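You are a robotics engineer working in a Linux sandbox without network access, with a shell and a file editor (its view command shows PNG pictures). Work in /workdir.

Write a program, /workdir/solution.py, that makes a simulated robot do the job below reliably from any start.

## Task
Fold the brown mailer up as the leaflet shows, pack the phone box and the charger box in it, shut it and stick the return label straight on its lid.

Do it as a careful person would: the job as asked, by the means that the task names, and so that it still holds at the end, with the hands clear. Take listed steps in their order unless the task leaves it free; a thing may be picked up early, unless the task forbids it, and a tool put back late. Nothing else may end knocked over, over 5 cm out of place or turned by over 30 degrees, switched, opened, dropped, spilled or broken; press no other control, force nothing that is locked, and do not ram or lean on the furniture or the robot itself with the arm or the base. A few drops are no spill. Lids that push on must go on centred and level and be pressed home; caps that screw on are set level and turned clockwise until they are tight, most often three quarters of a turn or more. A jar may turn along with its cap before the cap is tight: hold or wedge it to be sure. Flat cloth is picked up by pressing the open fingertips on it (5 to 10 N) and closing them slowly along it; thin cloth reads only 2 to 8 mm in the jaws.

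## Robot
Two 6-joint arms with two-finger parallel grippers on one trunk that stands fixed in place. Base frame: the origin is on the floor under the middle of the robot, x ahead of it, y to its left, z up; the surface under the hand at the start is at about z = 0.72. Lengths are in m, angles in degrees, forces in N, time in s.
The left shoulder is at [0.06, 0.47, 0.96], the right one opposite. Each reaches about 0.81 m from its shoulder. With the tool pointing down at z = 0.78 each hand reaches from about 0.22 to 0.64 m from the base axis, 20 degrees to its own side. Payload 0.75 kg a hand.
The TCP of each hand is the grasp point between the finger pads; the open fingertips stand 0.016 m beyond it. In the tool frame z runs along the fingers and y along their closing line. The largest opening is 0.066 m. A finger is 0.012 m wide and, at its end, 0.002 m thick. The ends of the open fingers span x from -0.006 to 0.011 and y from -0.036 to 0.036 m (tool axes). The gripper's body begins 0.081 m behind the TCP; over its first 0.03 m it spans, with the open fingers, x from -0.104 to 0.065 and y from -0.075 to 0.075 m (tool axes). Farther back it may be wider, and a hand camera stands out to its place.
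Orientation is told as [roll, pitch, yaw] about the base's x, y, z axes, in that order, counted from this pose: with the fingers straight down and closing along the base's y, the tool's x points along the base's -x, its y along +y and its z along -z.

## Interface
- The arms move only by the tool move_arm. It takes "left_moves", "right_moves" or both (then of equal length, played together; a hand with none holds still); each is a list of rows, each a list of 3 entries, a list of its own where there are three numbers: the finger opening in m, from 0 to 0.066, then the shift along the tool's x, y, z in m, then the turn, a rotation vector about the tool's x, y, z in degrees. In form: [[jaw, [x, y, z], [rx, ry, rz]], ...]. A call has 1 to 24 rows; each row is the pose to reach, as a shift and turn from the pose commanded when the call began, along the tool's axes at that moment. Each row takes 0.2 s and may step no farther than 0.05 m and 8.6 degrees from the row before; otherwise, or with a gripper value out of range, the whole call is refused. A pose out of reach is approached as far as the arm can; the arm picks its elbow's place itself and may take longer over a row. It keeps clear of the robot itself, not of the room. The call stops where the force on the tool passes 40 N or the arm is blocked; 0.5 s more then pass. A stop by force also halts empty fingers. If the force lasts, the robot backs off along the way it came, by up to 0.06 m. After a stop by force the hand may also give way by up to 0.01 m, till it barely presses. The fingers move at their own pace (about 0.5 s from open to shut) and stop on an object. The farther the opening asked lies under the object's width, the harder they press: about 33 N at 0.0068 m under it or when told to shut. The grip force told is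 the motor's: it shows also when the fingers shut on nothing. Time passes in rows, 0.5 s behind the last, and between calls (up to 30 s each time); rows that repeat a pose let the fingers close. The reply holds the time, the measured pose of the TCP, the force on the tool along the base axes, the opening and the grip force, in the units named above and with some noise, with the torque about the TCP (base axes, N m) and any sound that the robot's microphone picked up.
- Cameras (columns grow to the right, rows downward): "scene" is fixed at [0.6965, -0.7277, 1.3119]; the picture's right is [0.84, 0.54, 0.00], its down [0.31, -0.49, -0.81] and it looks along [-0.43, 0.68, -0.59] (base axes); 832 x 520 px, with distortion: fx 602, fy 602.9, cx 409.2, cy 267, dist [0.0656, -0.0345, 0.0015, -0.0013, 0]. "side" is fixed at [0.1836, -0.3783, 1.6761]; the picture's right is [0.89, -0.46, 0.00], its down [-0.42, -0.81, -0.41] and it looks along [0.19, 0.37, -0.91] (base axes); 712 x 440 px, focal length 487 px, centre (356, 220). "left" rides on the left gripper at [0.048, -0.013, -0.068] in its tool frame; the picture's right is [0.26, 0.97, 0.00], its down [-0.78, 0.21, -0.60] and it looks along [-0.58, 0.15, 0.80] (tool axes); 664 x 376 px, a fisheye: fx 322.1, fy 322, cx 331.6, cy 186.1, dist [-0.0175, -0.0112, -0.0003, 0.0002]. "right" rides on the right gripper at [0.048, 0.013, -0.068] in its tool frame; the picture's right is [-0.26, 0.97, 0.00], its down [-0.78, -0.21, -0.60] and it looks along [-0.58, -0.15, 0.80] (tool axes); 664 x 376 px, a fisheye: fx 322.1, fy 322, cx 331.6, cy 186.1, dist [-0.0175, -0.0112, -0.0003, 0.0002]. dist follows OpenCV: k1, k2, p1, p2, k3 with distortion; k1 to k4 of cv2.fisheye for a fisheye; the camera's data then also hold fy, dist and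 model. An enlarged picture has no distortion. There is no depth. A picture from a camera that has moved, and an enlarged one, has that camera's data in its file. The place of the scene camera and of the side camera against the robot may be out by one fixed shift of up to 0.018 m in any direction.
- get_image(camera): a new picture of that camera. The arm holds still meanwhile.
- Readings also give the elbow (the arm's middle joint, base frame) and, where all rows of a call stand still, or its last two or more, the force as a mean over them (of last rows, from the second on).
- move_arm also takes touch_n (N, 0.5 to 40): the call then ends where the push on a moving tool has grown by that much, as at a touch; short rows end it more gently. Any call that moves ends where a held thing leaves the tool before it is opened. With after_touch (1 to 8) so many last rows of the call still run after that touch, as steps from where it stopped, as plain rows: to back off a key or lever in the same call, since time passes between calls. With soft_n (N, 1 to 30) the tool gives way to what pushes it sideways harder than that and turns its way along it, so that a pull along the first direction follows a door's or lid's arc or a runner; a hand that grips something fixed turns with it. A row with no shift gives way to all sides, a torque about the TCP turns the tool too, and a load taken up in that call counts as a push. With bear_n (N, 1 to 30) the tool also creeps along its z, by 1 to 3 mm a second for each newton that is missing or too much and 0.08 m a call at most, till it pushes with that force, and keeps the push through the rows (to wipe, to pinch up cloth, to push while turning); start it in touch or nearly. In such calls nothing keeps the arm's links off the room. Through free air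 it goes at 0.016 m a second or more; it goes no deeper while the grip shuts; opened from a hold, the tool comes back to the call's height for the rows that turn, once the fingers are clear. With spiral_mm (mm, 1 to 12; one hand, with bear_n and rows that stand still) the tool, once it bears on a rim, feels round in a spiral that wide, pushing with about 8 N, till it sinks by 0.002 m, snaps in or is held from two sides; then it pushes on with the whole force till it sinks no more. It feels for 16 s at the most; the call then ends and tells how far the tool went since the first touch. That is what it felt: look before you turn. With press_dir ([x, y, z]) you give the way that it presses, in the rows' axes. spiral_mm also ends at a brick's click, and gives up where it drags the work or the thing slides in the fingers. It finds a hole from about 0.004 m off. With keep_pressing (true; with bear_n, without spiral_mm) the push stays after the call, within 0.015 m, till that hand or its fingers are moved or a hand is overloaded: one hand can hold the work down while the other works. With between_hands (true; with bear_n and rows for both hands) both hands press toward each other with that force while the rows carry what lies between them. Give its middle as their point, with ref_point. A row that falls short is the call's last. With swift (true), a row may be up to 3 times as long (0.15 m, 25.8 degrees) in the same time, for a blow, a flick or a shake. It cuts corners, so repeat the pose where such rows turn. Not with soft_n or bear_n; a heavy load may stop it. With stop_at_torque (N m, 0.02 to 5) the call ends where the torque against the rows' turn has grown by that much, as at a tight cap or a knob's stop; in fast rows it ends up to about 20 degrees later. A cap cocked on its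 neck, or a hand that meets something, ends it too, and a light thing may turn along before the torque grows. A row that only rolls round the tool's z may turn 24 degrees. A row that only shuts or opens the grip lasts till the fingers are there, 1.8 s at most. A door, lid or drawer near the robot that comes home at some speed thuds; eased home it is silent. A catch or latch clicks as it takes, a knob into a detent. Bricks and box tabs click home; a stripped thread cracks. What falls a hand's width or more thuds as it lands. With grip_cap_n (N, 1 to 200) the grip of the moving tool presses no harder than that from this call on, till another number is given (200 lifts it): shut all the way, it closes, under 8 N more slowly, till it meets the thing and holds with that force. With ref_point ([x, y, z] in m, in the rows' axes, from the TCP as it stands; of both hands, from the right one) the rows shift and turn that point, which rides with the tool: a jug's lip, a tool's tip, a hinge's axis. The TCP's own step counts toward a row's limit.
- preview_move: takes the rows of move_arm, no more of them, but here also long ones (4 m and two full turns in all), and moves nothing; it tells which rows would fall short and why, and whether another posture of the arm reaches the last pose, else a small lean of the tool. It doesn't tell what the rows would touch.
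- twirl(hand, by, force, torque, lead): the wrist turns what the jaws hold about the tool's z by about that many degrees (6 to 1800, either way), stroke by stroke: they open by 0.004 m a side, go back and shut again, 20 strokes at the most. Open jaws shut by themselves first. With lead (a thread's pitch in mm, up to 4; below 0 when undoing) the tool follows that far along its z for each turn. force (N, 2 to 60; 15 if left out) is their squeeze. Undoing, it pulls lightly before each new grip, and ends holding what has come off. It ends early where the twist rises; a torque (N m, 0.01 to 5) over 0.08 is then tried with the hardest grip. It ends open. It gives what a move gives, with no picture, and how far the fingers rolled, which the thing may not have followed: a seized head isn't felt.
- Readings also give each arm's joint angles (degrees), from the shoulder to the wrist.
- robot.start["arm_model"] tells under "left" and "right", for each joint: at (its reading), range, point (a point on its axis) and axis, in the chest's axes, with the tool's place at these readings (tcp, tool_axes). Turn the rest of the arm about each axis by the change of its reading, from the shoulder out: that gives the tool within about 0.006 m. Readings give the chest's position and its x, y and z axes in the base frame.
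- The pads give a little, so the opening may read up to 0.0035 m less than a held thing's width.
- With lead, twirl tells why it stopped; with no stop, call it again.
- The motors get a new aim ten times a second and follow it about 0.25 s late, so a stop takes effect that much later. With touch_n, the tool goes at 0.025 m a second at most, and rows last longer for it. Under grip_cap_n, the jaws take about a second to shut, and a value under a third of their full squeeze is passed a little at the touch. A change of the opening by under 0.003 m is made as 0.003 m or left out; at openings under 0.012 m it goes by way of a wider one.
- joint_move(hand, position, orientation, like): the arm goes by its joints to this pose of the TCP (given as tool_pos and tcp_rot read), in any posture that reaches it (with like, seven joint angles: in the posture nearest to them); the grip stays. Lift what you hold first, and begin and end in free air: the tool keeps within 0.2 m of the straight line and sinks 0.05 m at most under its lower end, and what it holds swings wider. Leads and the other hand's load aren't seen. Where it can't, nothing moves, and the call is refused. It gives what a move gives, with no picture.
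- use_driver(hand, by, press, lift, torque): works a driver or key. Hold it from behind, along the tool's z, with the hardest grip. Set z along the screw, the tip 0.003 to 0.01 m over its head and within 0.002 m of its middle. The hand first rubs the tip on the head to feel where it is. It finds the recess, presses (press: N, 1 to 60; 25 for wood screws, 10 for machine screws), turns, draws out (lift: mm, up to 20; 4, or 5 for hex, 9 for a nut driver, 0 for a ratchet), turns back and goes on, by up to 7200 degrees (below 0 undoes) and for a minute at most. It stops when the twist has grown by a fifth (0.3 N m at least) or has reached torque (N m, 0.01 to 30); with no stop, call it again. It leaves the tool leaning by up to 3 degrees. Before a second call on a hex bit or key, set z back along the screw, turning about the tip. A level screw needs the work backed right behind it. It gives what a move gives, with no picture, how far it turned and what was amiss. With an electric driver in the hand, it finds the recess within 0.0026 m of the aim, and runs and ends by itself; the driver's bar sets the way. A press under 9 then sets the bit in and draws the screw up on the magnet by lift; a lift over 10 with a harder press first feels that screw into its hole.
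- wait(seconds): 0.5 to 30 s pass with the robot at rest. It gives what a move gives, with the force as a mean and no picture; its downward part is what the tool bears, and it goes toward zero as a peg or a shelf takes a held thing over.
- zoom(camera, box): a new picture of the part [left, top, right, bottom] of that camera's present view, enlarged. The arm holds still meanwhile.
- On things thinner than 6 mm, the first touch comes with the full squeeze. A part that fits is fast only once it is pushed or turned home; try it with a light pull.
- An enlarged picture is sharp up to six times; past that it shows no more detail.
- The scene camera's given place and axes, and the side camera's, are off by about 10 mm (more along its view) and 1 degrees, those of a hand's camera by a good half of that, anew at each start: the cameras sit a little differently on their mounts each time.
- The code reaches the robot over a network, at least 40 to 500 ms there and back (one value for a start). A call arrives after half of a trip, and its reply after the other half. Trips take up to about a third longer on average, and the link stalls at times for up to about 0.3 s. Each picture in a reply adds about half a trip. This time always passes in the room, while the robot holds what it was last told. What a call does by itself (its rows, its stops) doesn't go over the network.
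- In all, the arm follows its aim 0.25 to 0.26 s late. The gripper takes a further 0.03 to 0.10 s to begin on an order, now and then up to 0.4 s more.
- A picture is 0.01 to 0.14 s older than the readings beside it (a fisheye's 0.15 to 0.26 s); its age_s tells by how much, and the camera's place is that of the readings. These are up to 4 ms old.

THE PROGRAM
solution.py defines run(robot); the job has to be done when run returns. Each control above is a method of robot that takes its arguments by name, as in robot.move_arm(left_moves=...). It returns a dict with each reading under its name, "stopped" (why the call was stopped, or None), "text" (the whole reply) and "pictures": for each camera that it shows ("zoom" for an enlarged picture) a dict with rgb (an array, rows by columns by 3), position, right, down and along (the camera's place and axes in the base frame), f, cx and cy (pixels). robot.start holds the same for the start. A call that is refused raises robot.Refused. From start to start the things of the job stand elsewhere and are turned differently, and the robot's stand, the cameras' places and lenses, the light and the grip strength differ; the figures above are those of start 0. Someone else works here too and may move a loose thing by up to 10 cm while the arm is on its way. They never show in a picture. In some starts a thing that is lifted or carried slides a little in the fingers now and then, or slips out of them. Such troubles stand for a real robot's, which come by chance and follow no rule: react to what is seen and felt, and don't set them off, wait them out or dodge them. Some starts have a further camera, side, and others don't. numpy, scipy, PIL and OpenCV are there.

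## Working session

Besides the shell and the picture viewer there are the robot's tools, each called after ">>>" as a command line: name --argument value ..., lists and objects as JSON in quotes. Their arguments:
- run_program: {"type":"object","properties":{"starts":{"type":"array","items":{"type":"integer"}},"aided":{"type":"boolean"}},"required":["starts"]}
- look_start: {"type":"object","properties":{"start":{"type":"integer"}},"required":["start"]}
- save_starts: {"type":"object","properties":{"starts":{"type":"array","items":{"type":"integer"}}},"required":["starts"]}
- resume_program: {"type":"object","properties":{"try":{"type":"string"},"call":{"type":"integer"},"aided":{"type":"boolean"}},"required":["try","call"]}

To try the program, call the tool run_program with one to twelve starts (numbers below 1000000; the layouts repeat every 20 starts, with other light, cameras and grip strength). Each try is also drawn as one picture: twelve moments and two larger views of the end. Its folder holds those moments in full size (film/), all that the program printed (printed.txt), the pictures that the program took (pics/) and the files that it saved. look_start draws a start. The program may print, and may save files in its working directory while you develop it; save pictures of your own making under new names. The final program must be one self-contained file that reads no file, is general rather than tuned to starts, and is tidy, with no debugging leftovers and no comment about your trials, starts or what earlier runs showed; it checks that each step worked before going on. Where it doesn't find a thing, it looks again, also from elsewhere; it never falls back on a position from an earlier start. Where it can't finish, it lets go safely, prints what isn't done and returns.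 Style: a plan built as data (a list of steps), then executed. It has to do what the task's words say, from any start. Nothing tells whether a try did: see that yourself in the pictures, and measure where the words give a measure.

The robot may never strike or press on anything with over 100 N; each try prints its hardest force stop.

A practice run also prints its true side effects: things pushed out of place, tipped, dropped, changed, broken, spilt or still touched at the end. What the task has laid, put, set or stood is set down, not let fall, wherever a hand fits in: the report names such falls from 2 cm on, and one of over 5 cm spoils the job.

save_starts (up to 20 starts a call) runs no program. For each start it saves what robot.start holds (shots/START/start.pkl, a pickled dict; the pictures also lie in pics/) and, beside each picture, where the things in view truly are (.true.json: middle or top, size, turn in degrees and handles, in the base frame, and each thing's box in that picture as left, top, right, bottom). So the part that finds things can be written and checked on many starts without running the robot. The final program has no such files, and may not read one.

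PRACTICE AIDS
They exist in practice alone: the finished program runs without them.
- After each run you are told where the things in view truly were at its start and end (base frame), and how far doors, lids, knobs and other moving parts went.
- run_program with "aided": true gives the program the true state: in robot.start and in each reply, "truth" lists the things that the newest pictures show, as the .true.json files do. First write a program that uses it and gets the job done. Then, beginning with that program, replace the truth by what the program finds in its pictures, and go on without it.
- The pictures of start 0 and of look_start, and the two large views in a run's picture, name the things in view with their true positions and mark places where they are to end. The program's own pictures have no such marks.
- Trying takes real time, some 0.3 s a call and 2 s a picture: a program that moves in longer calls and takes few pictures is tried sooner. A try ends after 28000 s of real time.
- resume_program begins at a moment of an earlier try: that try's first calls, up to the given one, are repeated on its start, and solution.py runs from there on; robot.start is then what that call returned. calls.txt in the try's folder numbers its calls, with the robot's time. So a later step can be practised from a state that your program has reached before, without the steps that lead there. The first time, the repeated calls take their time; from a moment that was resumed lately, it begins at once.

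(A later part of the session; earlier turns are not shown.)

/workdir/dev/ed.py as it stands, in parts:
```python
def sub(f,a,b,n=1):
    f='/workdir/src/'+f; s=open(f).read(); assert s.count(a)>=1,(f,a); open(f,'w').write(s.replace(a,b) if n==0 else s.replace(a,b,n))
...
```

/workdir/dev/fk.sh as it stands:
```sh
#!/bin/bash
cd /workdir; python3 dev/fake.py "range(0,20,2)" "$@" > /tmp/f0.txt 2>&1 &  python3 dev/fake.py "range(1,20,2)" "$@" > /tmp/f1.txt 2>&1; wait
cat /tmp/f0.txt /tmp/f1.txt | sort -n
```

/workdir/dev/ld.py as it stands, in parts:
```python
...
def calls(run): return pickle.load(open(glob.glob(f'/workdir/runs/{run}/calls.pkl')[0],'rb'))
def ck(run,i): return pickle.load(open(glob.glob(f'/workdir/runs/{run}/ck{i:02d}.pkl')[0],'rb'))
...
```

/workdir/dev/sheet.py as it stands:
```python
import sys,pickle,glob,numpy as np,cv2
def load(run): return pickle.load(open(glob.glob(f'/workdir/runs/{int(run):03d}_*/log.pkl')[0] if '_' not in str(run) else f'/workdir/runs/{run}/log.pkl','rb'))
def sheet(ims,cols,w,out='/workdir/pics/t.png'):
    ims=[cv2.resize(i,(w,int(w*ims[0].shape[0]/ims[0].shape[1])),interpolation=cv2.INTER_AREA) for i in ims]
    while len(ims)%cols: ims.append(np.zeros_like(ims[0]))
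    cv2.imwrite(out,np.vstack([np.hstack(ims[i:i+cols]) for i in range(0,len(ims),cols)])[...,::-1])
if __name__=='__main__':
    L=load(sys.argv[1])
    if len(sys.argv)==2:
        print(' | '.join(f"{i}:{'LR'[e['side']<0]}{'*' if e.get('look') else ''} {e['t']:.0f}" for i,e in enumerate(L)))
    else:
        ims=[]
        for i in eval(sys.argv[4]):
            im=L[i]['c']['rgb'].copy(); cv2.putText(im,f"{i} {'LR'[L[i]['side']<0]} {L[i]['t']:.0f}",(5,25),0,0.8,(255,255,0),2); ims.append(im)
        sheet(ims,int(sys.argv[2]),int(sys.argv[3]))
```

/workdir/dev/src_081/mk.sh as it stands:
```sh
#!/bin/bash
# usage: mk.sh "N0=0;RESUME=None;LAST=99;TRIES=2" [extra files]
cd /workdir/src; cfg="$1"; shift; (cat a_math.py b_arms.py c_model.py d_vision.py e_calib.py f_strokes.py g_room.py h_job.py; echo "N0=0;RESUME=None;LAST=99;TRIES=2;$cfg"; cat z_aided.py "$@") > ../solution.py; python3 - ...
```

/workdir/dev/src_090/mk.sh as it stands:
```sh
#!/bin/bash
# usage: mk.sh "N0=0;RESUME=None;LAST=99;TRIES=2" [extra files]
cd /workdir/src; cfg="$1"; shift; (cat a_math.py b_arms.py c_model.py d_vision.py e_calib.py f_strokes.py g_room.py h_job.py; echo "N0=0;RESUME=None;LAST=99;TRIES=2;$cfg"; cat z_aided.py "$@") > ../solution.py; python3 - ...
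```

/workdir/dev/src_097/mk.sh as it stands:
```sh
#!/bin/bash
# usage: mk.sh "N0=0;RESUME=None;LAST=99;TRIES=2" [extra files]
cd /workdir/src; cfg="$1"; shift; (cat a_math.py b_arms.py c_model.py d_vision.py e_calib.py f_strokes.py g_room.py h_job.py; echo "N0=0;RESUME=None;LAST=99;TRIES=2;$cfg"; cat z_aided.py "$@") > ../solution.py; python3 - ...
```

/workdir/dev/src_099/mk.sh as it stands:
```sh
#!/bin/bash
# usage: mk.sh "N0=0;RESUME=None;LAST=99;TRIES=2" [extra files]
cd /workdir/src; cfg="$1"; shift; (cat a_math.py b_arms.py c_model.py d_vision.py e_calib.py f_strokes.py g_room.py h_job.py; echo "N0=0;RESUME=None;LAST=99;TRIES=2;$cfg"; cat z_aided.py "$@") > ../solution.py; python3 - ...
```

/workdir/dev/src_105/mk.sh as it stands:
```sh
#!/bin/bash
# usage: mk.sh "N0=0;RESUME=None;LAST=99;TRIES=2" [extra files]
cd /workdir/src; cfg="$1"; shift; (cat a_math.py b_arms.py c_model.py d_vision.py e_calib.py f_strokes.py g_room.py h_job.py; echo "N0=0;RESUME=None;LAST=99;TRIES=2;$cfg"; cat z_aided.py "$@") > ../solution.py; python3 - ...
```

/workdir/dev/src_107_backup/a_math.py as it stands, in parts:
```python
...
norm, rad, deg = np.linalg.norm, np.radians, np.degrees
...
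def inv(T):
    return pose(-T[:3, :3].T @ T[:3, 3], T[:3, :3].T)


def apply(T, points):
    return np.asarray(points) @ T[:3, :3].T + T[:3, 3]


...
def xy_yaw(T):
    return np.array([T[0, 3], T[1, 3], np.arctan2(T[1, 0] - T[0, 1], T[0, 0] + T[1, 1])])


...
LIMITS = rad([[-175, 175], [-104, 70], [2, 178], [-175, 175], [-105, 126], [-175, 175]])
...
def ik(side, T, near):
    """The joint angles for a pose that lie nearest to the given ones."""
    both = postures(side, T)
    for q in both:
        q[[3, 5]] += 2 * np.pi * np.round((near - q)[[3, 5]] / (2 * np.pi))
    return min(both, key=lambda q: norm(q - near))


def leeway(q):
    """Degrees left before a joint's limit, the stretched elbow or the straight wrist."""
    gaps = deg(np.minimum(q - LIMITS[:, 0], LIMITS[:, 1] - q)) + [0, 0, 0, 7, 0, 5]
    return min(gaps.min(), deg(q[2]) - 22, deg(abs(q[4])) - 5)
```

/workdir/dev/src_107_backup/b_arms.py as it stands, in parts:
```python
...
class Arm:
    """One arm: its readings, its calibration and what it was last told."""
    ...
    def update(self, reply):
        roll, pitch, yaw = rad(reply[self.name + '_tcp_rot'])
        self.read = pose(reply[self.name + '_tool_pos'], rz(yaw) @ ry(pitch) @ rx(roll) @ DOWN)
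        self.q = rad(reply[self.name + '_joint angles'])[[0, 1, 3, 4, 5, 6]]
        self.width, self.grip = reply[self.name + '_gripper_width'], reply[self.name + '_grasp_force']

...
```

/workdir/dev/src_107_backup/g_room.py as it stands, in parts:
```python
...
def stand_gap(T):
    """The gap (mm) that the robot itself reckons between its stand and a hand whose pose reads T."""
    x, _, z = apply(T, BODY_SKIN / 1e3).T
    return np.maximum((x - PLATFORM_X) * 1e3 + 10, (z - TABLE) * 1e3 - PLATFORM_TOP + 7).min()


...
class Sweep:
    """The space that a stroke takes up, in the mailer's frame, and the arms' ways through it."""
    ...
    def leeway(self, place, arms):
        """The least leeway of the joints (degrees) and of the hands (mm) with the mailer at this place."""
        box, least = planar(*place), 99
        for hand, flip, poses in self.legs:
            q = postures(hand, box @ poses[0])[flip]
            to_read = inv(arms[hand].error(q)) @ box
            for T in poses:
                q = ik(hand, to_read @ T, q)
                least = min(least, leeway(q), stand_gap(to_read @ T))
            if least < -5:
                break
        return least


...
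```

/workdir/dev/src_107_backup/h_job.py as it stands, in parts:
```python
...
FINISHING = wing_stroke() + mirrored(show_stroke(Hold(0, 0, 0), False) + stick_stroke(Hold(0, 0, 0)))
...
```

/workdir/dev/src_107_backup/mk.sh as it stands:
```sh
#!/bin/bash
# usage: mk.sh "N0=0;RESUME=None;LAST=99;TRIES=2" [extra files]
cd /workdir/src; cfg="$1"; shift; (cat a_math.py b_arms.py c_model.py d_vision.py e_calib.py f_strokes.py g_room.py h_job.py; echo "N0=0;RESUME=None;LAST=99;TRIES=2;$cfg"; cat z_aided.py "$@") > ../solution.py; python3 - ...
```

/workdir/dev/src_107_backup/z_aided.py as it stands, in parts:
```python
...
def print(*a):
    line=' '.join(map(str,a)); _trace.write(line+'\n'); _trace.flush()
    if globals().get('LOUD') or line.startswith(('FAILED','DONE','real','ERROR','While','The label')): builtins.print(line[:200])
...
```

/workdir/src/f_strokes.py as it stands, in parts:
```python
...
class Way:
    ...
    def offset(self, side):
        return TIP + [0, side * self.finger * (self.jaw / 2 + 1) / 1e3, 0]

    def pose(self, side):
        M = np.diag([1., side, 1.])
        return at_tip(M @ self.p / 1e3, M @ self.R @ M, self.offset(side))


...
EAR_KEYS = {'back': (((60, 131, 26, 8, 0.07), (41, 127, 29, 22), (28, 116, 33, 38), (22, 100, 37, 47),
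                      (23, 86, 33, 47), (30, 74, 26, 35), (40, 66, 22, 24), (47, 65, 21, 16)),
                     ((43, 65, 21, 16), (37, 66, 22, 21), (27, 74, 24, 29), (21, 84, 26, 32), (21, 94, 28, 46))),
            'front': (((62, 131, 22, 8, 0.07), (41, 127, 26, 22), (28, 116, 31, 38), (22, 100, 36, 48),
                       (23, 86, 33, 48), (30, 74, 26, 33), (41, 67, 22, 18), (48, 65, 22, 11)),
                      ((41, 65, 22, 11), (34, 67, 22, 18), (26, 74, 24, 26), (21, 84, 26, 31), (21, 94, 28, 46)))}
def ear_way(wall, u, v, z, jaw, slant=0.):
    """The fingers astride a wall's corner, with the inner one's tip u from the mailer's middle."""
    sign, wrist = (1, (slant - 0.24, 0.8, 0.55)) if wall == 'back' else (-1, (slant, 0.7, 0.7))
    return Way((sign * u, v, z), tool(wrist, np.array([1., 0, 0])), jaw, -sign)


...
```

```bash
cd /workdir; cat dev/ld.py; python3 - <<'E'
import sys; sys.path.insert(0,'dev')
from ed import *
sub('a_math.py','''def leeway(q):
    """Degrees left before a joint's limit, the stretched elbow or the straight wrist."""
    gaps = deg(np.minimum(q - LIMITS[:, 0], LIMITS[:, 1] - q)) + [0, 0, 0, 7, 0, 5]
    return min(gaps.min(), deg(q[2]) - 22, deg(abs(q[4])) - 5)
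''','''def leeway(q, before=None):
    """Degrees left before a joint's limit, the stretched elbow or, on the way there, the straight wrist."""
    gaps = deg(np.minimum(q - LIMITS[:, 0], LIMITS[:, 1] - q)) + [0, 0, 0, 7, 0, 5]
    a, b = (p[4] * np.array([np.cos(p[3]), np.sin(p[3])]) for p in (q if before is None else before, q))
    bend = a + (b - a) * np.clip(a @ (a - b) / (norm(a - b) ** 2 + 1e-12), 0, 1)
    return min(gaps.min(), deg(q[2]) - 22, deg(norm(bend)) - 5)
''')
sub('g_room.py','''                q = ik(hand, to_read @ T, q)
                least = min(least, leeway(q), stand_gap(to_read @ T))
''','''                before, q = q, ik(hand, to_read @ T, q)
                least = min(least, leeway(q, before), stand_gap(to_read @ T))
''')
E
grep -n "plan\|While" runs/117_start258/trace.txt | tail -22
```

```text
import sys,os,pickle,glob,json
sys.path.insert(0,'/workdir/dev')
from sheet import load,sheet
for _f in 'a_math b_arms c_model d_vision e_calib f_strokes g_room h_job'.split(): exec(compile(open(f'/workdir/src/{_f}.py').read(),_f,'exec'))
np.set_printoptions(precision=3,suppress=True,linewidth=170)
def calls(run): return pickle.load(open(glob.glob(f'/workdir/runs/{run}/calls.pkl')[0],'rb'))
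def ck(run,i): return pickle.load(open(glob.glob(f'/workdir/runs/{run}/ck{i:02d}.pkl')[0],'rb'))
def tips(run,t0,t1,i,sides=(1,-1)):
    st=ck(run,i); arms={s:Arm(n) for s,n in ((1,'left'),(-1,'right')) if s in sides}
    for s in arms: arms[s].calibration=st['cal'][s]
    for n,name,tag,kw,r in calls(run):
        if t0<=r['time']<=t1:
            out=''
            for s,a in arms.items():
                a.update(r); out+=f" {a.name[0]} {(apply(inv(st['job']['box'])@a.pose(),TIP)*1e3).round(1)} F{np.round(r[a.name+'_contact_force'])} w{a.width*1e3:.1f}"
            print(n,round(r['time']),out)
54:  plan 54 opt0 [ 0.33 -0.09] -4 tow=0 gap 22 margin 4 lee 9 things 3
56:  plan 54 opt0 [ 0.352 -0.07 ] -1 tow=None gap 2 margin 27 lee 9 things 4
58:  plan 24 opt0 [ 0.352 -0.069] -1 tow=None gap 18 margin 27 lee 9 things 4
62:  plan 24 opt0 [ 0.353 -0.069] -1 tow=None gap 18 margin 30 lee 9 things 4
65:  plan 14 opt0 [ 0.354 -0.066] -1 tow=None gap 32 margin 31 lee 9 things 4
70:  plan 38 opt0 [0.355 0.03 ] -4 tow=0 gap 22 margin 20 lee 8 things 4
72:  plan 14 opt0 [0.352 0.028] -5 tow=None gap 19 margin 13 lee 8 things 4
75:  plan 9 opt0 [0.351 0.03 ] -5 tow=None gap 38 margin 35 lee 8 things 4
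81:  plan 149 opt0 [ 0.4  -0.03] 16 tow=0 gap 28 margin 6 lee -1 things 4
83:  plan 86 opt0 [ 0.399 -0.028] 15 tow=None gap 28 margin 4 lee 0 things 4
92:  plan 48 opt0 [0.445 0.05 ] -8 tow=0 gap 23 margin 39 lee 5 things 3
94:  plan 24 opt0 [0.444 0.052] -9 tow=None gap 23 margin 37 lee 4 things 3
99:  plan 24 opt0 [0.444 0.051] -9 tow=None gap 99 margin 38 lee 4 things 2
125:While trying to fold the wings in: an arm is kept from its way
128:  plan 26 opt0 [0.445 0.049] -10 tow=None gap 99 margin 38 lee 3 things 2
154:While trying to fold the wings in: an arm is kept from its way
157:  plan 25 opt0 [0.447 0.047] -10 tow=None gap 99 margin 40 lee 4 things 2
183:While trying to fold the wings in: an arm is kept from its way
186:  plan 28 opt0 [0.449 0.045] -10 tow=None gap 99 margin 42 lee 3 things 2
212:While trying to fold the wings in: an arm is kept from its way
215:  plan 31 opt0 [0.41 0.  ] 0 tow=0 gap 99 margin 10 lee 7 things 2
216:While trying to fold the wings in: the left hand does not hold what it should
```

```bash
cd /workdir; python3 - <<'E'
exec(open('/workdir/dev/ld.py').read())
st=ck('117_start258',14)
arms={s:Arm(n) for s,n in ((1,'left'),(-1,'right'))}
for s in arms: arms[s].calibration=st['cal'][s]
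ang=st['job']['angles']
w=Sweep(FINISHING,1,ang)
for p in ((0.444,0.051,-9),(0.43,0.04,-5),(0.41,0,0),(0.39,0,0),(0.42,0.05,0),(0.44,0.0,0),(0.44,0.05,0)):
    print(p, w.leeway(np.array([p[0],p[1],rad(p[2])]),arms))
E
time dev/fk.sh 35 > /tmp/fk_new.txt; cat /tmp/fk_new.txt | cut -c1-330
```

```text
(0.444, 0.051, -9) -0.7069703384682962
(0.43, 0.04, -5) 1.4222588010724024
(0.41, 0, 0) 7.117500620884538
(0.39, 0, 0) 5.674175722069371
(0.42, 0.05, 0) 2.30767637307847
(0.44, 0.0, 0) 0.061349445578230154
(0.44, 0.05, 0) 2.3839182910339876
 0 cpu 22  13:T0[37 o0 440,20,-4 g62 m37P l5] | tows 7
 1 cpu 19  3:T0!112Sc(-120,-0)T0 13:Sc(67,0) | tows 7
 2 cpu 20  3:T0Sp(50,40)T0[48 o1 325,20,8 g2 m4P l10] | tows 8
 3 cpu 37  2:T4!28Sc(-70,20)T4 6:T0[44 o0 405,170,4 g22 m47F l4]T0 10:T0[41 o0 350,110,-4 g12 m15P l7] 13:Sc(79,0) | tows 8
 4 cpu 17  | tows 8
 5 cpu 16  | tows 6
 6 cpu 22  2:T6!28Sc(-10,40)T6 6:T0[44 o1 330,-30,-12 g2 m8P l15]T0 | tows 7
 7 cpu 14  | tows 6
 8 cpu 13  3:[81 o0 330,10,-12 g4 m9P l-0]Sc(130,-40)T0 | tows 4
 9 cpu 12  | tows 5
10 cpu 15  13:Sc(-58,40)T0T0 | tows 8
11 cpu 14  | tows 5
12 cpu 14  | tows 6
13 cpu 20  3:T0[40 o0 325,50,-12 g8 m4P l10] 6:T0!58Sc(-170,-0)T0 13:Sc(57,0) | tows 8
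14 cpu 18  | tows 9
15 cpu 11  | tows 5
16 cpu 13  | tows 4
17 cpu 16  3:T0Sc(-150,-0)T0 13:Sc(76,0) | tows 7
18 cpu 21  3:T0!71Sc(-110,-0)T0[86 o2 320,-30,-8 g2 m-1P l9] 12:T0[112 o0 400,-30,16 g28 m6P l-1] 13:Sc(75,0) | tows 7
19 cpu 12  3:T0Sp(70,-0)T0 | tows 8
real	2m56.182s
user	5m30.948s
sys	0m13.128s
```

```bash
cd /workdir; ls runs | cut -c1-3 | uniq -c | tail -30 | tr '\n' ' '; cat src/c_model.py; cat > dev/w11.py <<'E'
exec(open('/workdir/dev/ld.py').read())
for run in sorted(os.listdir('/workdir/runs')):
    if not run.startswith(tuple(sys.argv[1:])): continue
    try: L=load(run)
    except Exception: continue
    looks=[e for e in L if e.get('look')][1::2]
    line=run
    for side,tag in ((1,'left'),(-1,'right')):
        S='LR'[side<0]
        idx=[i for i,e in enumerate(looks) if e['tag']==f'lift the {tag} side' and 'outer'+S in e['before']['expected']]
        if not idx: continue
        i=idx[0]
        def g(e,k): 
            t=e['truth'].get(k); return t['now'] if t else np.nan
        a,b=looks[i-1],looks[i]
        rolls=[e for e in looks if e['tag']==f'roll the {tag} side over' and 'top'+S in e['before']['expected']]
        line+=f" | {S} back {g(a,'back'):.0f}>{g(b,'back'):.0f} ear {g(a,'back_ear'+S):.0f}>{g(b,'back_ear'+S):.0f} fr {g(a,'front'):.0f}>{g(b,'front'):.0f} ear {g(a,'front_ear'+S):.0f} top {g(rolls[0],'top'+S) if rolls else -1:.0f} n{len(rolls)}"
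    print(line)
E
python3 dev/w11.py 099 100 101 102 103 104 105 108 117
```

```text
      1 092       1 093       1 094       8 095      10 096      10 097       1 098      10 099       1 100       1 101      10 102       1 103       1 104      10 105      10 106      10 107       1 108       1 109       1 110       1 111       1 112       1 113       1 114       1 115       1 116      12 117       1 118       1 119       1 120       1 121 # ---------------------------------------------------------------- the mailer

CARD = 2.8
Panel = namedtuple('Panel', 'parent hinge axis outline')


def cut_blank():
    """The panels of the flat blank, each after its parent."""
    def whole(half):
        return half + [(u, -v) for u, v in half[::-1]]

    notch = [(-104.2, 1), (-105.5, 5.5), (-109.2, 9.3), (-114.7, 11.2)]
    tuck = [(225.1, 82.5), (255.5, 82.5), (264.2, 80.9), (271.3, 76), (276.1, 69.1), (277.9, 61)]
    ear = [(59.6, 94.9), (112.9, 94.9), (111, 121.9), (97.1, 146.5), (63.7, 146.5), (59.6, 142.7)]
    wing = [(117.8, 87.2), (218.6, 87.2), (200.7, 136.7), (164.2, 136.7), (153, 130.4),
            (138.5, 120.4), (128.1, 110.5), (122, 102.3), (118.6, 94.6)]
    outer = [(56.5, 98.2), (57.8, 104), (57.8, 157.3)]
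    top = [(53.6, 157.3), (53.4, 164.1)]
    inner = [(53.4, 164.1), (50.5, 220.2), (41, 220.2), (38.2, 222.9), (20.7, 222.9), (18.2, 220.2)]
    outer, top, inner = (p + [(-u, v) for u, v in p[::-1]] for p in (outer, top, inner))
    panels = {'base': (None, (0, 0), (0, 0), whole([(-56.5, 98.2), (56.5, 98.2)])),
              'front': ('base', (-56.5, 0), (0, 1), whole(notch + [(-114.7, 94.9), (-56.5, 94.9)])),
              'back': ('base', (56.5, 0), (0, -1), whole([(56.5, 94.9), (115.3, 94.9)])),
              'lid': ('back', (115.3, 0), (0, -1), whole([(115.3, 87.2), (225.1, 87.2)])),
              'tuck': ('lid', (225.1, 0), (0, -1), whole(tuck))}
    for tag, side in (('L', 1), ('R', -1)):
        for name, parent, hinge, outline in (
                ('front_ear', 'front', 94.9, [(-u, v) for u, v in ear]),
                ('back_ear', 'back', 94.9, ear), ('wing', 'lid', 87.2, wing),
                ('outer', 'base', 98.2, outer), ('top', 'outer' + tag, 157.3, top),
                ('inner', 'top' + tag, 164.1, inner)):
            panels[name + tag] = (parent, (0, side * hinge), (side, 0), np.multiply(outline, (1, side)))
    return {name: Panel(parent, np.r_[hinge, 0.], np.r_[axis, 0.], np.array(outline, float))
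            for name, (parent, hinge, axis, outline) in panels.items()}


PANELS = cut_blank()
SLOTS = [np.array([(17.6, 89.2), (41.4, 89.2), (41.4, 93.7), (17.6, 93.7)]) * (a, b)
         for a in (1, -1) for b in (1, -1)]


def fold(angles):
    """For each panel, the pose that takes the flat blank's mid-plane to the mailer's frame."""
    frames = {'base': pose([0, 0, CARD / 2])}
    for name, panel in PANELS.items():
        if panel.parent:
            R = rot(panel.axis * rad(angles.get(name, 0.)))
            frames[name] = frames[panel.parent] @ pose(panel.hinge - R @ panel.hinge, R)
    return frames


def along(outline, step, phase=0.5):
    """Points along a closed outline, and the outward normal at each."""
    points, normals = [], []
    turning = np.sign(cv2.contourArea(np.float32(outline), oriented=True))
    for a, b in zip(outline, np.roll(outline, -1, 0)):
        count = max(1, round(norm(b - a) / step))
        points += [a + (b - a) * (i + phase) / count for i in range(count)]
        normals += [turning * unit(b - a)[::-1] * (1, -1)] * count
    return tuple(np.c_[p, np.zeros(len(p))] for p in (points, normals))


099_start61 | L back 86>85 ear 91>91 fr 86>86 ear 87 top 82 n2 | R back 88>88 ear 97>97 fr 89>89 ear 87 top 81 n2
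099_start62 | L back 84>84 ear 90>90 fr 84>84 ear 90 top 81 n2 | R back 88>88 ear 80>84 fr 90>90 ear 86 top 81 n2
099_start63 | L back 84>83 ear 84>84 fr 87>87 ear 86 top 79 n2 | R back 88>88 ear 85>85 fr 90>90 ear 87 top 80 n2
099_start70 | L back 86>85 ear 98>98 fr 87>87 ear 89 top 81 n2 | R back 88>88 ear 79>84 fr 90>90 ear 89 top 80 n2
099_start73 | L back 85>85 ear 91>91 fr 85>85 ear 86 top 82 n2 | R back 88>88 ear 83>84 fr 90>90 ear 88 top 80 n2
099_start74 | L back 85>83 ear 82>82 fr 84>84 ear 87 top 81 n2 | R back 88>88 ear 98>98 fr 90>90 ear 87 top 81 n2
099_start77 | L back 85>85 ear 97>97 fr 86>86 ear 89 top 82 n2 | R back 88>88 ear 86>87 fr 90>90 ear 88 top 82 n2
099_start78 | L back 86>85 ear 92>92 fr 87>87 ear 87 top 81 n2 | R back 88>88 ear 87>87 fr 88>88 ear 87 top 81 n2
099_start81 | L back 85>85 ear 90>90 fr 88>88 ear 86 top 83 n2 | R back 88>88 ear 81>84 fr 90>90 ear 89 top 81 n2
099_start93 | L back 86>86 ear 88>88 fr 87>87 ear 89 top 81 n2 | R back 88>88 ear 91>91 fr 90>90 ear 90 top 82 n2
100_start61
101_start61
102_start100 | L back 85>85 ear 91>91 fr 87>87 ear 87 top 80 n2 | R back 88>88 ear 82>84 fr 90>90 ear 85 top 82 n2
102_start102 | L back 83>82 ear 91>91 fr 86>86 ear 88 top 78 n2 | R back 88>88 ear 86>86 fr 90>90 ear 90 top 81 n2
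102_start104 | L back 84>84 ear 90>90 fr 84>84 ear 90 top 80 n2 | R back 88>88 ear 91>91 fr 90>90 ear 91 top 80 n2
102_start105 | L back 85>85 ear 91>91 fr 87>87 ear 88 top 81 n2 | R back 88>88 ear 84>84 fr 90>90 ear 89 top 80 n2
102_start106 | L back 85>85 ear 91>91 fr 87>87 ear 86 top 82 n2 | R back 88>88 ear 81>84 fr 89>89 ear 87 top 80 n2
102_start107 | L back 84>83 ear 85>85 fr 83>83 ear 87 top 80 n2 | R back 88>88 ear 81>84 fr 90>90 ear 87 top 79 n2
102_start108 | L back 75>75 ear 90>90 fr 76>76 ear 92 top 35 n8
102_start109 | L back 82>80 ear 82>82 fr 84>84 ear 88 top 76 n2 | R back 88>88 ear 91>91 fr 88>88 ear 88 top 80 n2
102_start110 | L back 85>84 ear 85>85 fr 83>83 ear 85 top 81 n2 | R back 88>88 ear 85>85 fr 90>90 ear 86 top 80 n2
102_start119 | L back 86>83 ear 81>81 fr 86>86 ear 86 top 82 n2 | R back 88>88 ear 82>84 fr 90>90 ear 91 top 82 n2
103_start108
104_start108 | L back 84>84 ear 90>90 fr 87>87 ear 92 top 81 n2
105_start111 | L back 85>85 ear 92>92 fr 87>87 ear 88 top 82 n2 | R back 88>88 ear 81>84 fr 90>90 ear 91 top 81 n2
105_start112 | L back 84>84 ear 92>92 fr 88>88 ear 88 top 81 n2 | R back 88>88 ear 81>84 fr 88>88 ear 77 top 81 n2
105_start113 | L back 86>86 ear 92>91 fr 88>88 ear 86 top 81 n2 | R back 88>88 ear 80>84 fr 90>90 ear 86 top 81 n2
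105_start114 | L back 82>82 ear 93>93 fr 86>86 ear 90 top 80 n2 | R back 88>88 ear 92>92 fr 90>90 ear 90 top 80 n2
105_start115 | L back 85>85 ear 94>94 fr 87>87 ear 90 top 81 n2 | R back 88>88 ear 88>89 fr 88>88 ear 89 top 81 n2
105_start116 | L back 85>85 ear 91>91 fr 88>88 ear 87 top 80 n2 | R back 88>88 ear 92>92 fr 90>90 ear 86 top 81 n2
105_start117 | L back 84>82 ear 82>82 fr 86>86 ear 86 top 81 n2 | R back 88>88 ear 88>88 fr 90>90 ear 94 top 82 n2
105_start118 | L back 85>84 ear 84>84 fr 87>87 ear 88 top 82 n2 | R back 88>88 ear 82>84 fr 88>88 ear 89 top 81 n2
105_start121 | L back 84>84 ear 98>98 fr 87>87 ear 87 top 81 n2 | R back 88>88 ear 79>79 fr 90>90 ear 87 top 81 n2
105_start128 | L back 84>84 ear 89>89 fr 87>87 ear 90 top 81 n2 | R back 88>88 ear 80>84 fr 89>89 ear 87 top 80 n2
108_start218 | L back 82>80 ear 80>80 fr 86>86 ear 87 top 71 n2
117_start220 | L back 85>85 ear 85>85 fr 87>87 ear 86 top 82 n2 | R back 88>88 ear 78>84 fr 90>90 ear 86 top 81 n2
117_start221 | L back 85>85 ear 88>88 fr 86>86 ear 88 top 81 n2 | R back 88>88 ear 77>84 fr 90>90 ear 89 top 82 n2
117_start222 | L back 83>81 ear 81>81 fr 88>87 ear 90 top 79 n2 | R back 88>88 ear 81>84 fr 90>90 ear 88 top 81 n2
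117_start223 | L back 85>85 ear 93>93 fr 88>88 ear 88 top 81 n2 | R back 88>88 ear 89>90 fr 90>90 ear 88 top 81 n2
117_start224 | L back 84>84 ear 87>87 fr 88>88 ear 87 top 82 n2 | R back 88>88 ear 77>84 fr 90>90 ear 89 top 81 n2
117_start225 | L back 85>85 ear 89>89 fr 85>85 ear 88 top 81 n2 | R back 88>88 ear 80>84 fr 90>90 ear 86 top 81 n2
117_start226 | L back 85>84 ear 94>94 fr 88>88 ear 89 top 80 n2 | R back 88>88 ear 98>98 fr 90>90 ear 87 top 81 n2
117_start227 | L back 83>79 ear 78>78 fr 85>85 ear 89 top 39 n10
117_start228 | L back 85>85 ear 87>87 fr 88>88 ear 89 top 81 n2 | R back 88>88 ear 81>84 fr 88>88 ear 88 top 80 n2
117_start229 | L back 86>85 ear 88>88 fr 87>87 ear 90 top 81 n2 | R back 88>88 ear 95>95 fr 88>88 ear 88 top 81 n2
117_start238 | L back 85>84 ear 83>84 fr 85>85 ear 88 top 80 n2 | R back 88>88 ear 90>90 fr 88>88 ear 85 top 82 n2
117_start258 | L back 85>85 ear 91>91 fr 86>86 ear 87 top 82 n2 | R back 88>88 ear 82>84 fr 90>90 ear 89 top 81 n2
```

```bash
cd /workdir; cat > dev/w12.py <<'E'
exec(open('/workdir/dev/ld.py').read())
rows=[]
for run in sorted(os.listdir('/workdir/runs')):
    if not run.startswith(tuple(sys.argv[1:])): continue
    try: L=load(run); C=calls(run); st=ck(run,6)
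    except Exception: continue
    looks=[e for e in L if e.get('look')][1::2]
    for a,b in zip(looks,looks[1:]):
        ex=[k for k in b['before']['expected'] if '_ear' in k]
        if not b['tag'].endswith('ears in') or len(ex)!=1: continue
        ear=ex[0]; side=1 if ear[-1]=='L' else -1; wall=ear.split('_')[0]
        arm=Arm('left' if side>0 else 'right'); arm.calibration=st['cal'][side]
        want=EAR_KEYS[wall][0][-1][3]/1e3
        for n,name,tg,kw,r in C:
            if a['t']<r['time']<b['t'] and name=='move_arm' and arm.name+'_moves' in kw and abs(kw[arm.name+'_moves'][-1][0]-want)<1e-5:
                arm.update(r); w=ear_way(wall,*EAR_KEYS[wall][0][-1])
                tip=apply(inv(a['box'])@arm.pose(),w.offset(side))*1e3*[1,side,1]
                g=lambda e,k:e['truth'][k]['now']
                D=inv(a['box'])@b['box']
                rows.append((wall,round(g(b,ear)),f"{run} {ear} {g(a,ear):.0f}>{g(b,ear):.0f} wall {g(a,wall):.0f}>{g(b,wall):.0f} d{(tip-w.p).round(1)} w{arm.width*1e3:.1f} g{arm.grip:.1f} moved {(D[:2,3]*1e3).round()} {deg(xy_yaw(D)[2]):.0f}"))
for r in sorted(rows):
    if r[0]=='back': print(r[2])
print([r[1] for r in sorted(rows) if r[0]=='front'])
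E
python3 dev/w12.py 102 105 108 117
```

```text
117_start227 back_earR -1>62 wall 78>83 d[15.9 13.9 -5.9] w17.0 g3.3 moved [3. 5.] 4
117_start224 back_earR -9>77 wall 81>86 d[17.9 12.4  4.6] w16.8 g2.7 moved [2. 2.] 2
108_start218 back_earR -4>78 wall 78>83 d[13.1 18.4  1.4] w17.2 g2.9 moved [1. 0.] 0
117_start220 back_earR -4>78 wall 80>86 d[13.9 19.2  1.6] w16.9 g3.1 moved [-1.  2.] -0
117_start221 back_earR -10>78 wall 80>86 d[15.8 18.3  4.1] w17.4 g2.8 moved [-0.  0.] -0
117_start227 back_earL -2>78 wall 64>84 d[12.5 19.5  2. ] w16.4 g1.5 moved [1. 1.] 0
105_start121 back_earR -5>79 wall 80>84 d[15.4 21.   3.1] w17.5 g3.7 moved [ 1. -0.] 0
105_start113 back_earR -11>80 wall 82>86 d[18.  13.8  2.7] w16.6 g3.1 moved [3. 2.] 2
108_start218 back_earL -1>80 wall 80>84 d[15.4 18.4 -0.7] w17.8 g4.1 moved [ 0. -2.] -1
117_start225 back_earR -9>80 wall 80>85 d[17.4 19.4  1.3] w17.5 g3.8 moved [-0. -1.] 0
102_start106 back_earR -8>81 wall 82>85 d[15.8 12.1 -1.3] w17.9 g4.7 moved [1. 5.] 3
102_start107 back_earR -7>81 wall 80>84 d[15.7 13.7 -3.7] w18.0 g5.2 moved [2. 3.] 2
105_start128 back_earR -8>81 wall 81>85 d[17.  13.1  1.6] w17.3 g3.7 moved [2. 3.] 2
117_start222 back_earL -6>81 wall 80>85 d[15.6 19.4  2. ] w17.3 g3.9 moved [0. 1.] 0
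117_start222 back_earR -9>81 wall 81>85 d[14.4 20.6  3. ] w17.1 g4.0 moved [ 1. -3.] 0
117_start228 back_earR -9>81 wall 80>86 d[21.5 13.1  2.5] w17.3 g4.1 moved [2. 1.] 1
105_start111 back_earR -8>82 wall 81>85 d[14.2 11.2 -1.7] w17.5 g4.8 moved [3. 5.] 2
105_start112 back_earR -6>82 wall 80>85 d[12.9 18.2  1.3] w17.1 g4.3 moved [-0. -2.] 0
105_start117 back_earL -3>82 wall 81>85 d[14.7 18.4  0.7] w17.8 g4.5 moved [-0.  2.] 0
105_start118 back_earR -6>82 wall 81>86 d[15.  18.6  0.8] w17.3 g4.8 moved [ 0. -1.] 0
117_start258 back_earR -6>83 wall 81>86 d[15.  17.   0.8] w16.8 g4.1 moved [0. 0.] 1
105_start118 back_earL -9>84 wall 82>85 d[16.7 19.4 -0.1] w17.3 g8.5 moved [1. 1.] -0
117_start238 back_earL -9>84 wall 83>86 d[16.8 18.8  1.2] w16.8 g4.1 moved [-1. -1.] -1
117_start220 back_earL -10>85 wall 82>86 d[16.6 17.3  1.4] w17.2 g4.5 moved [1. 1.] -1
117_start224 back_earL -4>87 wall 82>85 d[19.  14.6 -0. ] w16.4 g2.4 moved [ 2. -2.] -2
117_start224 back_earL -4>87 wall 82>85 d[20.5 14.9  1.1] w16.0 g1.4 moved [ 2. -2.] -2
117_start227 back_earR 62>87 wall 78>64 d[-2.6  1.2 -1.8] w16.1 g0.0 moved [ 2. -2.] 0
117_start228 back_earL -4>87 wall 85>85 d[ 5.2  9.1 -1.3] w16.0 g1.1 moved [1. 1.] -0
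105_start117 back_earR -8>88 wall 78>85 d[18.  20.3  2.1] w17.1 g6.6 moved [ 2. -1.] 1
117_start221 back_earL -4>88 wall 85>73 d[16.9 13.9  0.9] w15.6 g0.0 moved [  9. -11.] -7
117_start221 back_earL -4>88 wall 85>73 d[7.8 5.6 1.1] w15.6 g0.0 moved [  9. -11.] -7
117_start229 back_earL -10>88 wall 81>86 d[18.9 16.3  2.6] w17.1 g8.1 moved [1. 1.] -2
105_start115 back_earR -6>89 wall 80>85 d[20.6 19.1  2.4] w16.8 g4.5 moved [1. 0.] 1
117_start225 back_earL -3>89 wall 83>86 d[19.4 15.6  1.3] w17.1 g5.2 moved [0. 0.] -1
105_start128 back_earL -4>90 wall 82>85 d[18.6 16.6  2.7] w16.6 g5.9 moved [ 2. -1.] -1
117_start223 back_earR -8>90 wall 80>85 d[11.2 10.3  2.1] w16.3 g1.0 moved [ 1. -1.] 1
105_start116 back_earL -3>91 wall 85>86 d[13.1 12.1  1.9] w15.3 g5.3 moved [1. 0.] -1
117_start238 back_earR -6>91 wall 81>86 d[17.5 14.4  3.5] w16.3 g1.5 moved [-0.  3.] 2
117_start238 back_earR -6>91 wall 81>86 d[17.9 14.7  2.9] w16.3 g1.7 moved [-0.  3.] 2
117_start258 back_earL -9>91 wall 83>86 d[12.4 10.8 -0.3] w15.1 g2.7 moved [0. 2.] 0
105_start111 back_earL -3>92 wall 81>86 d[20.8 16.3  2.5] w17.0 g4.6 moved [ 2. -2.] -1
105_start112 back_earL -8>92 wall 81>85 d[21.3 19.   2.7] w17.7 g9.2 moved [2. 1.] -1
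105_start113 back_earL -8>92 wall 82>87 d[19.5 15.2  1.8] w17.0 g8.0 moved [ 2. -2.] -1
105_start114 back_earR -1>92 wall 76>83 d[20.5 16.2  1.3] w17.2 g7.4 moved [ 3. -1.] 2
105_start116 back_earR -10>92 wall 82>85 d[17.4 16.5  2.3] w16.6 g5.9 moved [0. 0.] 1
105_start114 back_earL -2>93 wall 79>83 d[21.3 17.2  1.5] w17.2 g7.3 moved [4. 0.] -2
117_start223 back_earL -7>93 wall 81>85 d[18.  15.5  4.1] w15.3 g2.2 moved [-0. -5.] -1
117_start223 back_earL -7>93 wall 81>85 d[18.3 17.6  4.2] w15.6 g3.3 moved [-0. -5.] -1
105_start115 back_earL -8>94 wall 83>86 d[18.3 16.6  1.4] w15.8 g4.1 moved [-0. -3.] -1
105_start115 back_earL -8>94 wall 83>86 d[18.5 14.7  1.7] w15.4 g1.7 moved [-0. -3.] -1
117_start226 back_earL -4>94 wall 82>85 d[19.9 17.7  3.8] w16.8 g9.1 moved [2. 1.] -1
117_start229 back_earR -4>95 wall 80>86 d[ 8.   7.2 -3.9] w16.2 g1.0 moved [1. 2.] 1
117_start229 back_earR -4>95 wall 80>86 d[ 8.2  6.9 -3.8] w15.9 g0.5 moved [1. 2.] 1
105_start121 back_earL -3>98 wall 81>85 d[ 9.   9.5 -0.5] w14.7 g2.2 moved [-1. -1.] 0
105_start121 back_earL -3>98 wall 81>85 d[ 9.1 10.3 -0.5] w14.8 g2.3 moved [-1. -1.] 0
117_start226 back_earR -10>98 wall 80>86 d[ 5.3  6.6 -3.1] w14.4 g1.8 moved [-1.  2.] 1
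117_start226 back_earR -10>98 wall 80>86 d[ 5.4  6.3 -3.5] w14.7 g2.0 moved [-1.  2.] 1
[77, 85, 86, 86, 86, 86, 86, 86, 86, 87, 87, 87, 87, 87, 87, 87, 87, 87, 88, 88, 88, 88, 88, 88, 88, 88, 88, 88, 88, 88, 89, 89, 89, 89, 89, 89, 89, 90, 90, 90, 90, 90, 90, 90, 90, 90, 91, 94, 94]
```

```bash
cd /workdir/src; ./mk.sh "RESUME=[('117_start227',7)];LAST=7;TRIES=1;TRACE=lambda s,arms,ways,o:3 if arms[0].side>0 and 20<ways[0].p[0]<65 and ways[0].p[2]<30 and len(ways)>4 else 0"; cat ../dev/sheet.py
```

```text
import sys,pickle,glob,numpy as np,cv2
def load(run): return pickle.load(open(glob.glob(f'/workdir/runs/{int(run):03d}_*/log.pkl')[0] if '_' not in str(run) else f'/workdir/runs/{run}/log.pkl','rb'))
def sheet(ims,cols,w,out='/workdir/pics/t.png'):
    ims=[cv2.resize(i,(w,int(w*ims[0].shape[0]/ims[0].shape[1])),interpolation=cv2.INTER_AREA) for i in ims]
    while len(ims)%cols: ims.append(np.zeros_like(ims[0]))
    cv2.imwrite(out,np.vstack([np.hstack(ims[i:i+cols]) for i in range(0,len(ims),cols)])[...,::-1])
if __name__=='__main__':
    L=load(sys.argv[1])
    if len(sys.argv)==2:
        print(' | '.join(f"{i}:{'LR'[e['side']<0]}{'*' if e.get('look') else ''} {e['t']:.0f}" for i,e in enumerate(L)))
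    else:
        ims=[]
        for i in eval(sys.argv[4]):
            im=L[i]['c']['rgb'].copy(); cv2.putText(im,f"{i} {'LR'[L[i]['side']<0]} {L[i]['t']:.0f}",(5,25),0,0.8,(255,255,0),2); ims.append(im)
        sheet(ims,int(sys.argv[2]),int(sys.argv[3]))
```

>>> resume_program --try "117_start227" --call 394 --aided true

```text
start 227: the program ran to its end; ended at 853 s after 96 calls; force stops 0; side effects: none; picture: runs/122_start227/film.png
truly, at the start (base frame, m): brown mailer middle [0.357, 0.071, 0.721], turned -106.0 degrees; phone box middle [0.569, 0.298, 0.729], turned 69.0 degrees; brown mailer inside top [0.361, 0.07, 0.723], turned -106.0 degrees; charger box middle [0.314, 0.309, 0.729], turned -54.0 degrees; return label middle [0.478, -0.252, 0.795], turned -70.0 degrees; brown mailer left inner wall middle [0.412, 0.257, 0.721], turned to 0.0 degrees (shut 90.0, open 0.0); brown mailer right outer wall middle [0.321, -0.051, 0.721], turned to -0.0 degrees (shut 90.0, open 0.0); brown mailer right wall top middle [0.312, -0.083, 0.721], turned to 0.0 degrees (shut 90.0, open 0.0); brown mailer right back ear middle [0.405, -0.067, 0.721], turned to 0.0 degrees (shut 90.0, open 0.0); brown mailer left wall top middle [0.403, 0.226, 0.721], turned to 0.0 degrees (shut 90.0, open 0.0); brown mailer right inner wall middle [0.303, -0.114, 0.721], turned to 0.0 degrees (shut 90.0, open 0.0); brown mailer right front ear middle [0.242, -0.02, 0.721], turned to -0.0 degrees (shut 90.0, open 0.0); brown mailer back wall middle [0.44, 0.047, 0.721], turned to -0.0 degrees (shut 90.0, open 0.0); brown mailer left outer wall middle [0.394, 0.194, 0.721], turned to -0.0 degrees (shut 90.0, open 0.0); brown mailer front wall middle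 [0.275, 0.096, 0.721], turned to 0.0 degrees (shut 90.0, open 0.0); brown mailer right lid wing middle [0.491, -0.081, 0.721], turned to 0.0 degrees (shut 90.0, open 0.0)
truly, at the end (base frame, m): brown mailer middle [0.36, -0.038, 0.721], turned -110.0 degrees; phone box middle [0.569, 0.298, 0.729], turned 69.0 degrees; brown mailer inside top [0.364, -0.039, 0.723], turned -110.0 degrees; charger box middle [0.314, 0.309, 0.729], turned -54.0 degrees; return label middle [0.478, -0.252, 0.795], turned -70.0 degrees; brown mailer right lid wing middle [0.389, -0.165, 0.835], turned to 1.0 degrees (shut 90.0, open 0.0); brown mailer left inner wall middle [0.427, 0.143, 0.727], turned to 11.4 degrees (shut 90.0, open 0.0); brown mailer right inner wall middle [0.293, -0.218, 0.727], turned to 11.3 degrees (shut 90.0, open 0.0); brown mailer left lid wing middle [0.465, 0.039, 0.835], turned to 0.1 degrees (shut 90.0, open 0.0); blue battery cover middle [0.325, -0.36, 0.724], turned -90.0 degrees; brown mailer left wall top middle [0.416, 0.113, 0.722], turned to 0.1 degrees (shut 90.0, open 0.0); brown mailer right wall top middle [0.304, -0.189, 0.722], turned to -0.3 degrees (shut 90.0, open 0.0); brown mailer left front ear middle [0.361, 0.063, 0.752], turned to 89.7 degrees (shut 90.0, open 0.0); brown mailer right back ear middle [0.36, -0.141, 0.753], turned to 86.6 degrees (shut 90.0, open 0.0); silver charging socket middle [0.405, -0.355, 0.722], turned -90.0 degrees; brown mailer left outer wall middle [0.405, 0.082, 0.722], turned to 0.1 degrees (shut 90.0, open 0.0)
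truly, parts that move: brown mailer left inner wall turns from 90 (shut) to 0 (open) degrees: 0 at the start, 0 to 32.3 on the way, 11.4 at the end; brown mailer right outer wall turns from 90 (shut) to 0 (open) degrees: -0 at the start, -3.1 to 1.3 on the way, 0.1 at the end; brown mailer right wall top turns from 90 (shut) to 0 (open) degrees: 0 at the start, -0.3 to 8.4 on the way, -0.3 at the end; brown mailer right back ear turns from 90 (shut) to 0 (open) degrees: 0 at the start, -14.6 to 167.5 on the way, 86.6 at the end; brown mailer left wall top turns from 90 (shut) to 0 (open) degrees: 0 at the start, 0 to 6.6 on the way, 0.1 at the end; brown mailer right inner wall turns from 90 (shut) to 0 (open) degrees: 0 at the start, -0.1 to 31.8 on the way, 11.3 at the end; brown mailer right front ear turns from 90 (shut) to 0 (open) degrees: -0 at the start, -0 to 167 on the way, 85.4 at the end; brown mailer back wall turns from 90 (shut) to 0 (open) degrees: -0 at the start, -0.5 to 92.4 on the way, 82.5 at the end
DONE @ 490
real 96
```

```bash
cd /workdir; cat runs/122_start227/trace.txt; python3 dev/sheet.py 122; python3 dev/sheet.py 122 4 440 "range(0,24)"
```

```text
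7 fold the left ears in @395
  plan 15 opt0 [ 0.359 -0.039] -20 tow=None gap 48 margin 8 lee 6 things 4
#1 [ 60 131  26] l d[4 6 1] F[ 4  1 -4] w8.5/0 
#3 [ 41 127  29] l d[ 2  6 -1] F[ 5  0 -4] w21.5/0 back_earL=31.2 back=89.2
#5 [ 28 116  33] l d[ 2  8 -3] F[ 6  1 -4] w38.0/0 back_earL=49.8
#7 [ 22 100  37] l d[ 0  7 -3] F[ 0  0 -3] w47.1/0 back_earL=77.1 back=85.5
#9 [23 86 33] l d[3 6 1] F[-3  2  2] w47.1/0 back_earL=98.1 back=81.5
#11 [30 74 26] l d[5 7 0] F[-4  5  3] w35.2/0 back_earL=119.6 back=77.2
#13 [40 66 22] l d[11 17  3] F[-5  6  5] w24.1/1 back_earL=134.1 back=69.4
#15 [47 65 21] l d[13 20  3] F[-5  7  5] w16.9/2 back_earL=148.9 back=66.0
#17 [43 65 21] l d[13 20  3] F[ 6  4 -1] w16.9/2 back_earL=143.9 back=70.8
#19 [37 66 22] l d[12 18  1] F[ 6  3 -2] w21.5/2 back_earL=133.3 back=74.9
#21 [27 74 24] l d[ 3  7 -1] F[ 8 -2 -6] w29.9/1 back_earL=122.8 back=92.4
#23 [21 84 26] l d[3 3 0] F[ 6 -2 -3] w33.1/1 back_earL=108.4
#25 [21 94 28] l d[ 0  2 -2] F[-1  0 -3] w46.0/0 back_earL=92.0 back=84.2
  806s #26 back=85 back_earL=86 | moved [-1  2] 0 
  plan 12 opt0 [ 0.359 -0.037] -20 tow=None gap 61 margin 10 lee 7 things 4
  852s #28 front_earL=87 | moved [1 1] -1 
DONE @ 490
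settles [0.6 1.5 0.7]
real 96
0:L 751 | 1:R 751 | 2:L 754 | 3:R 754 | 4:L 757 | 5:R 757 | 6:L 760 | 7:R 760 | 8:L 763 | 9:R 763 | 10:L 766 | 11:R 766 | 12:L 770 | 13:R 770 | 14:L 773 | 15:R 773 | 16:L 776 | 17:R 776 | 18:L 779 | 19:R 779 | 20:L 782 | 21:R 782 | 22:L 786 | 23:R 786 | 24:L 789 | 25:R 789 | 26:L* 806 | 27:R* 806 | 28:L* 852 | 29:R* 852
```

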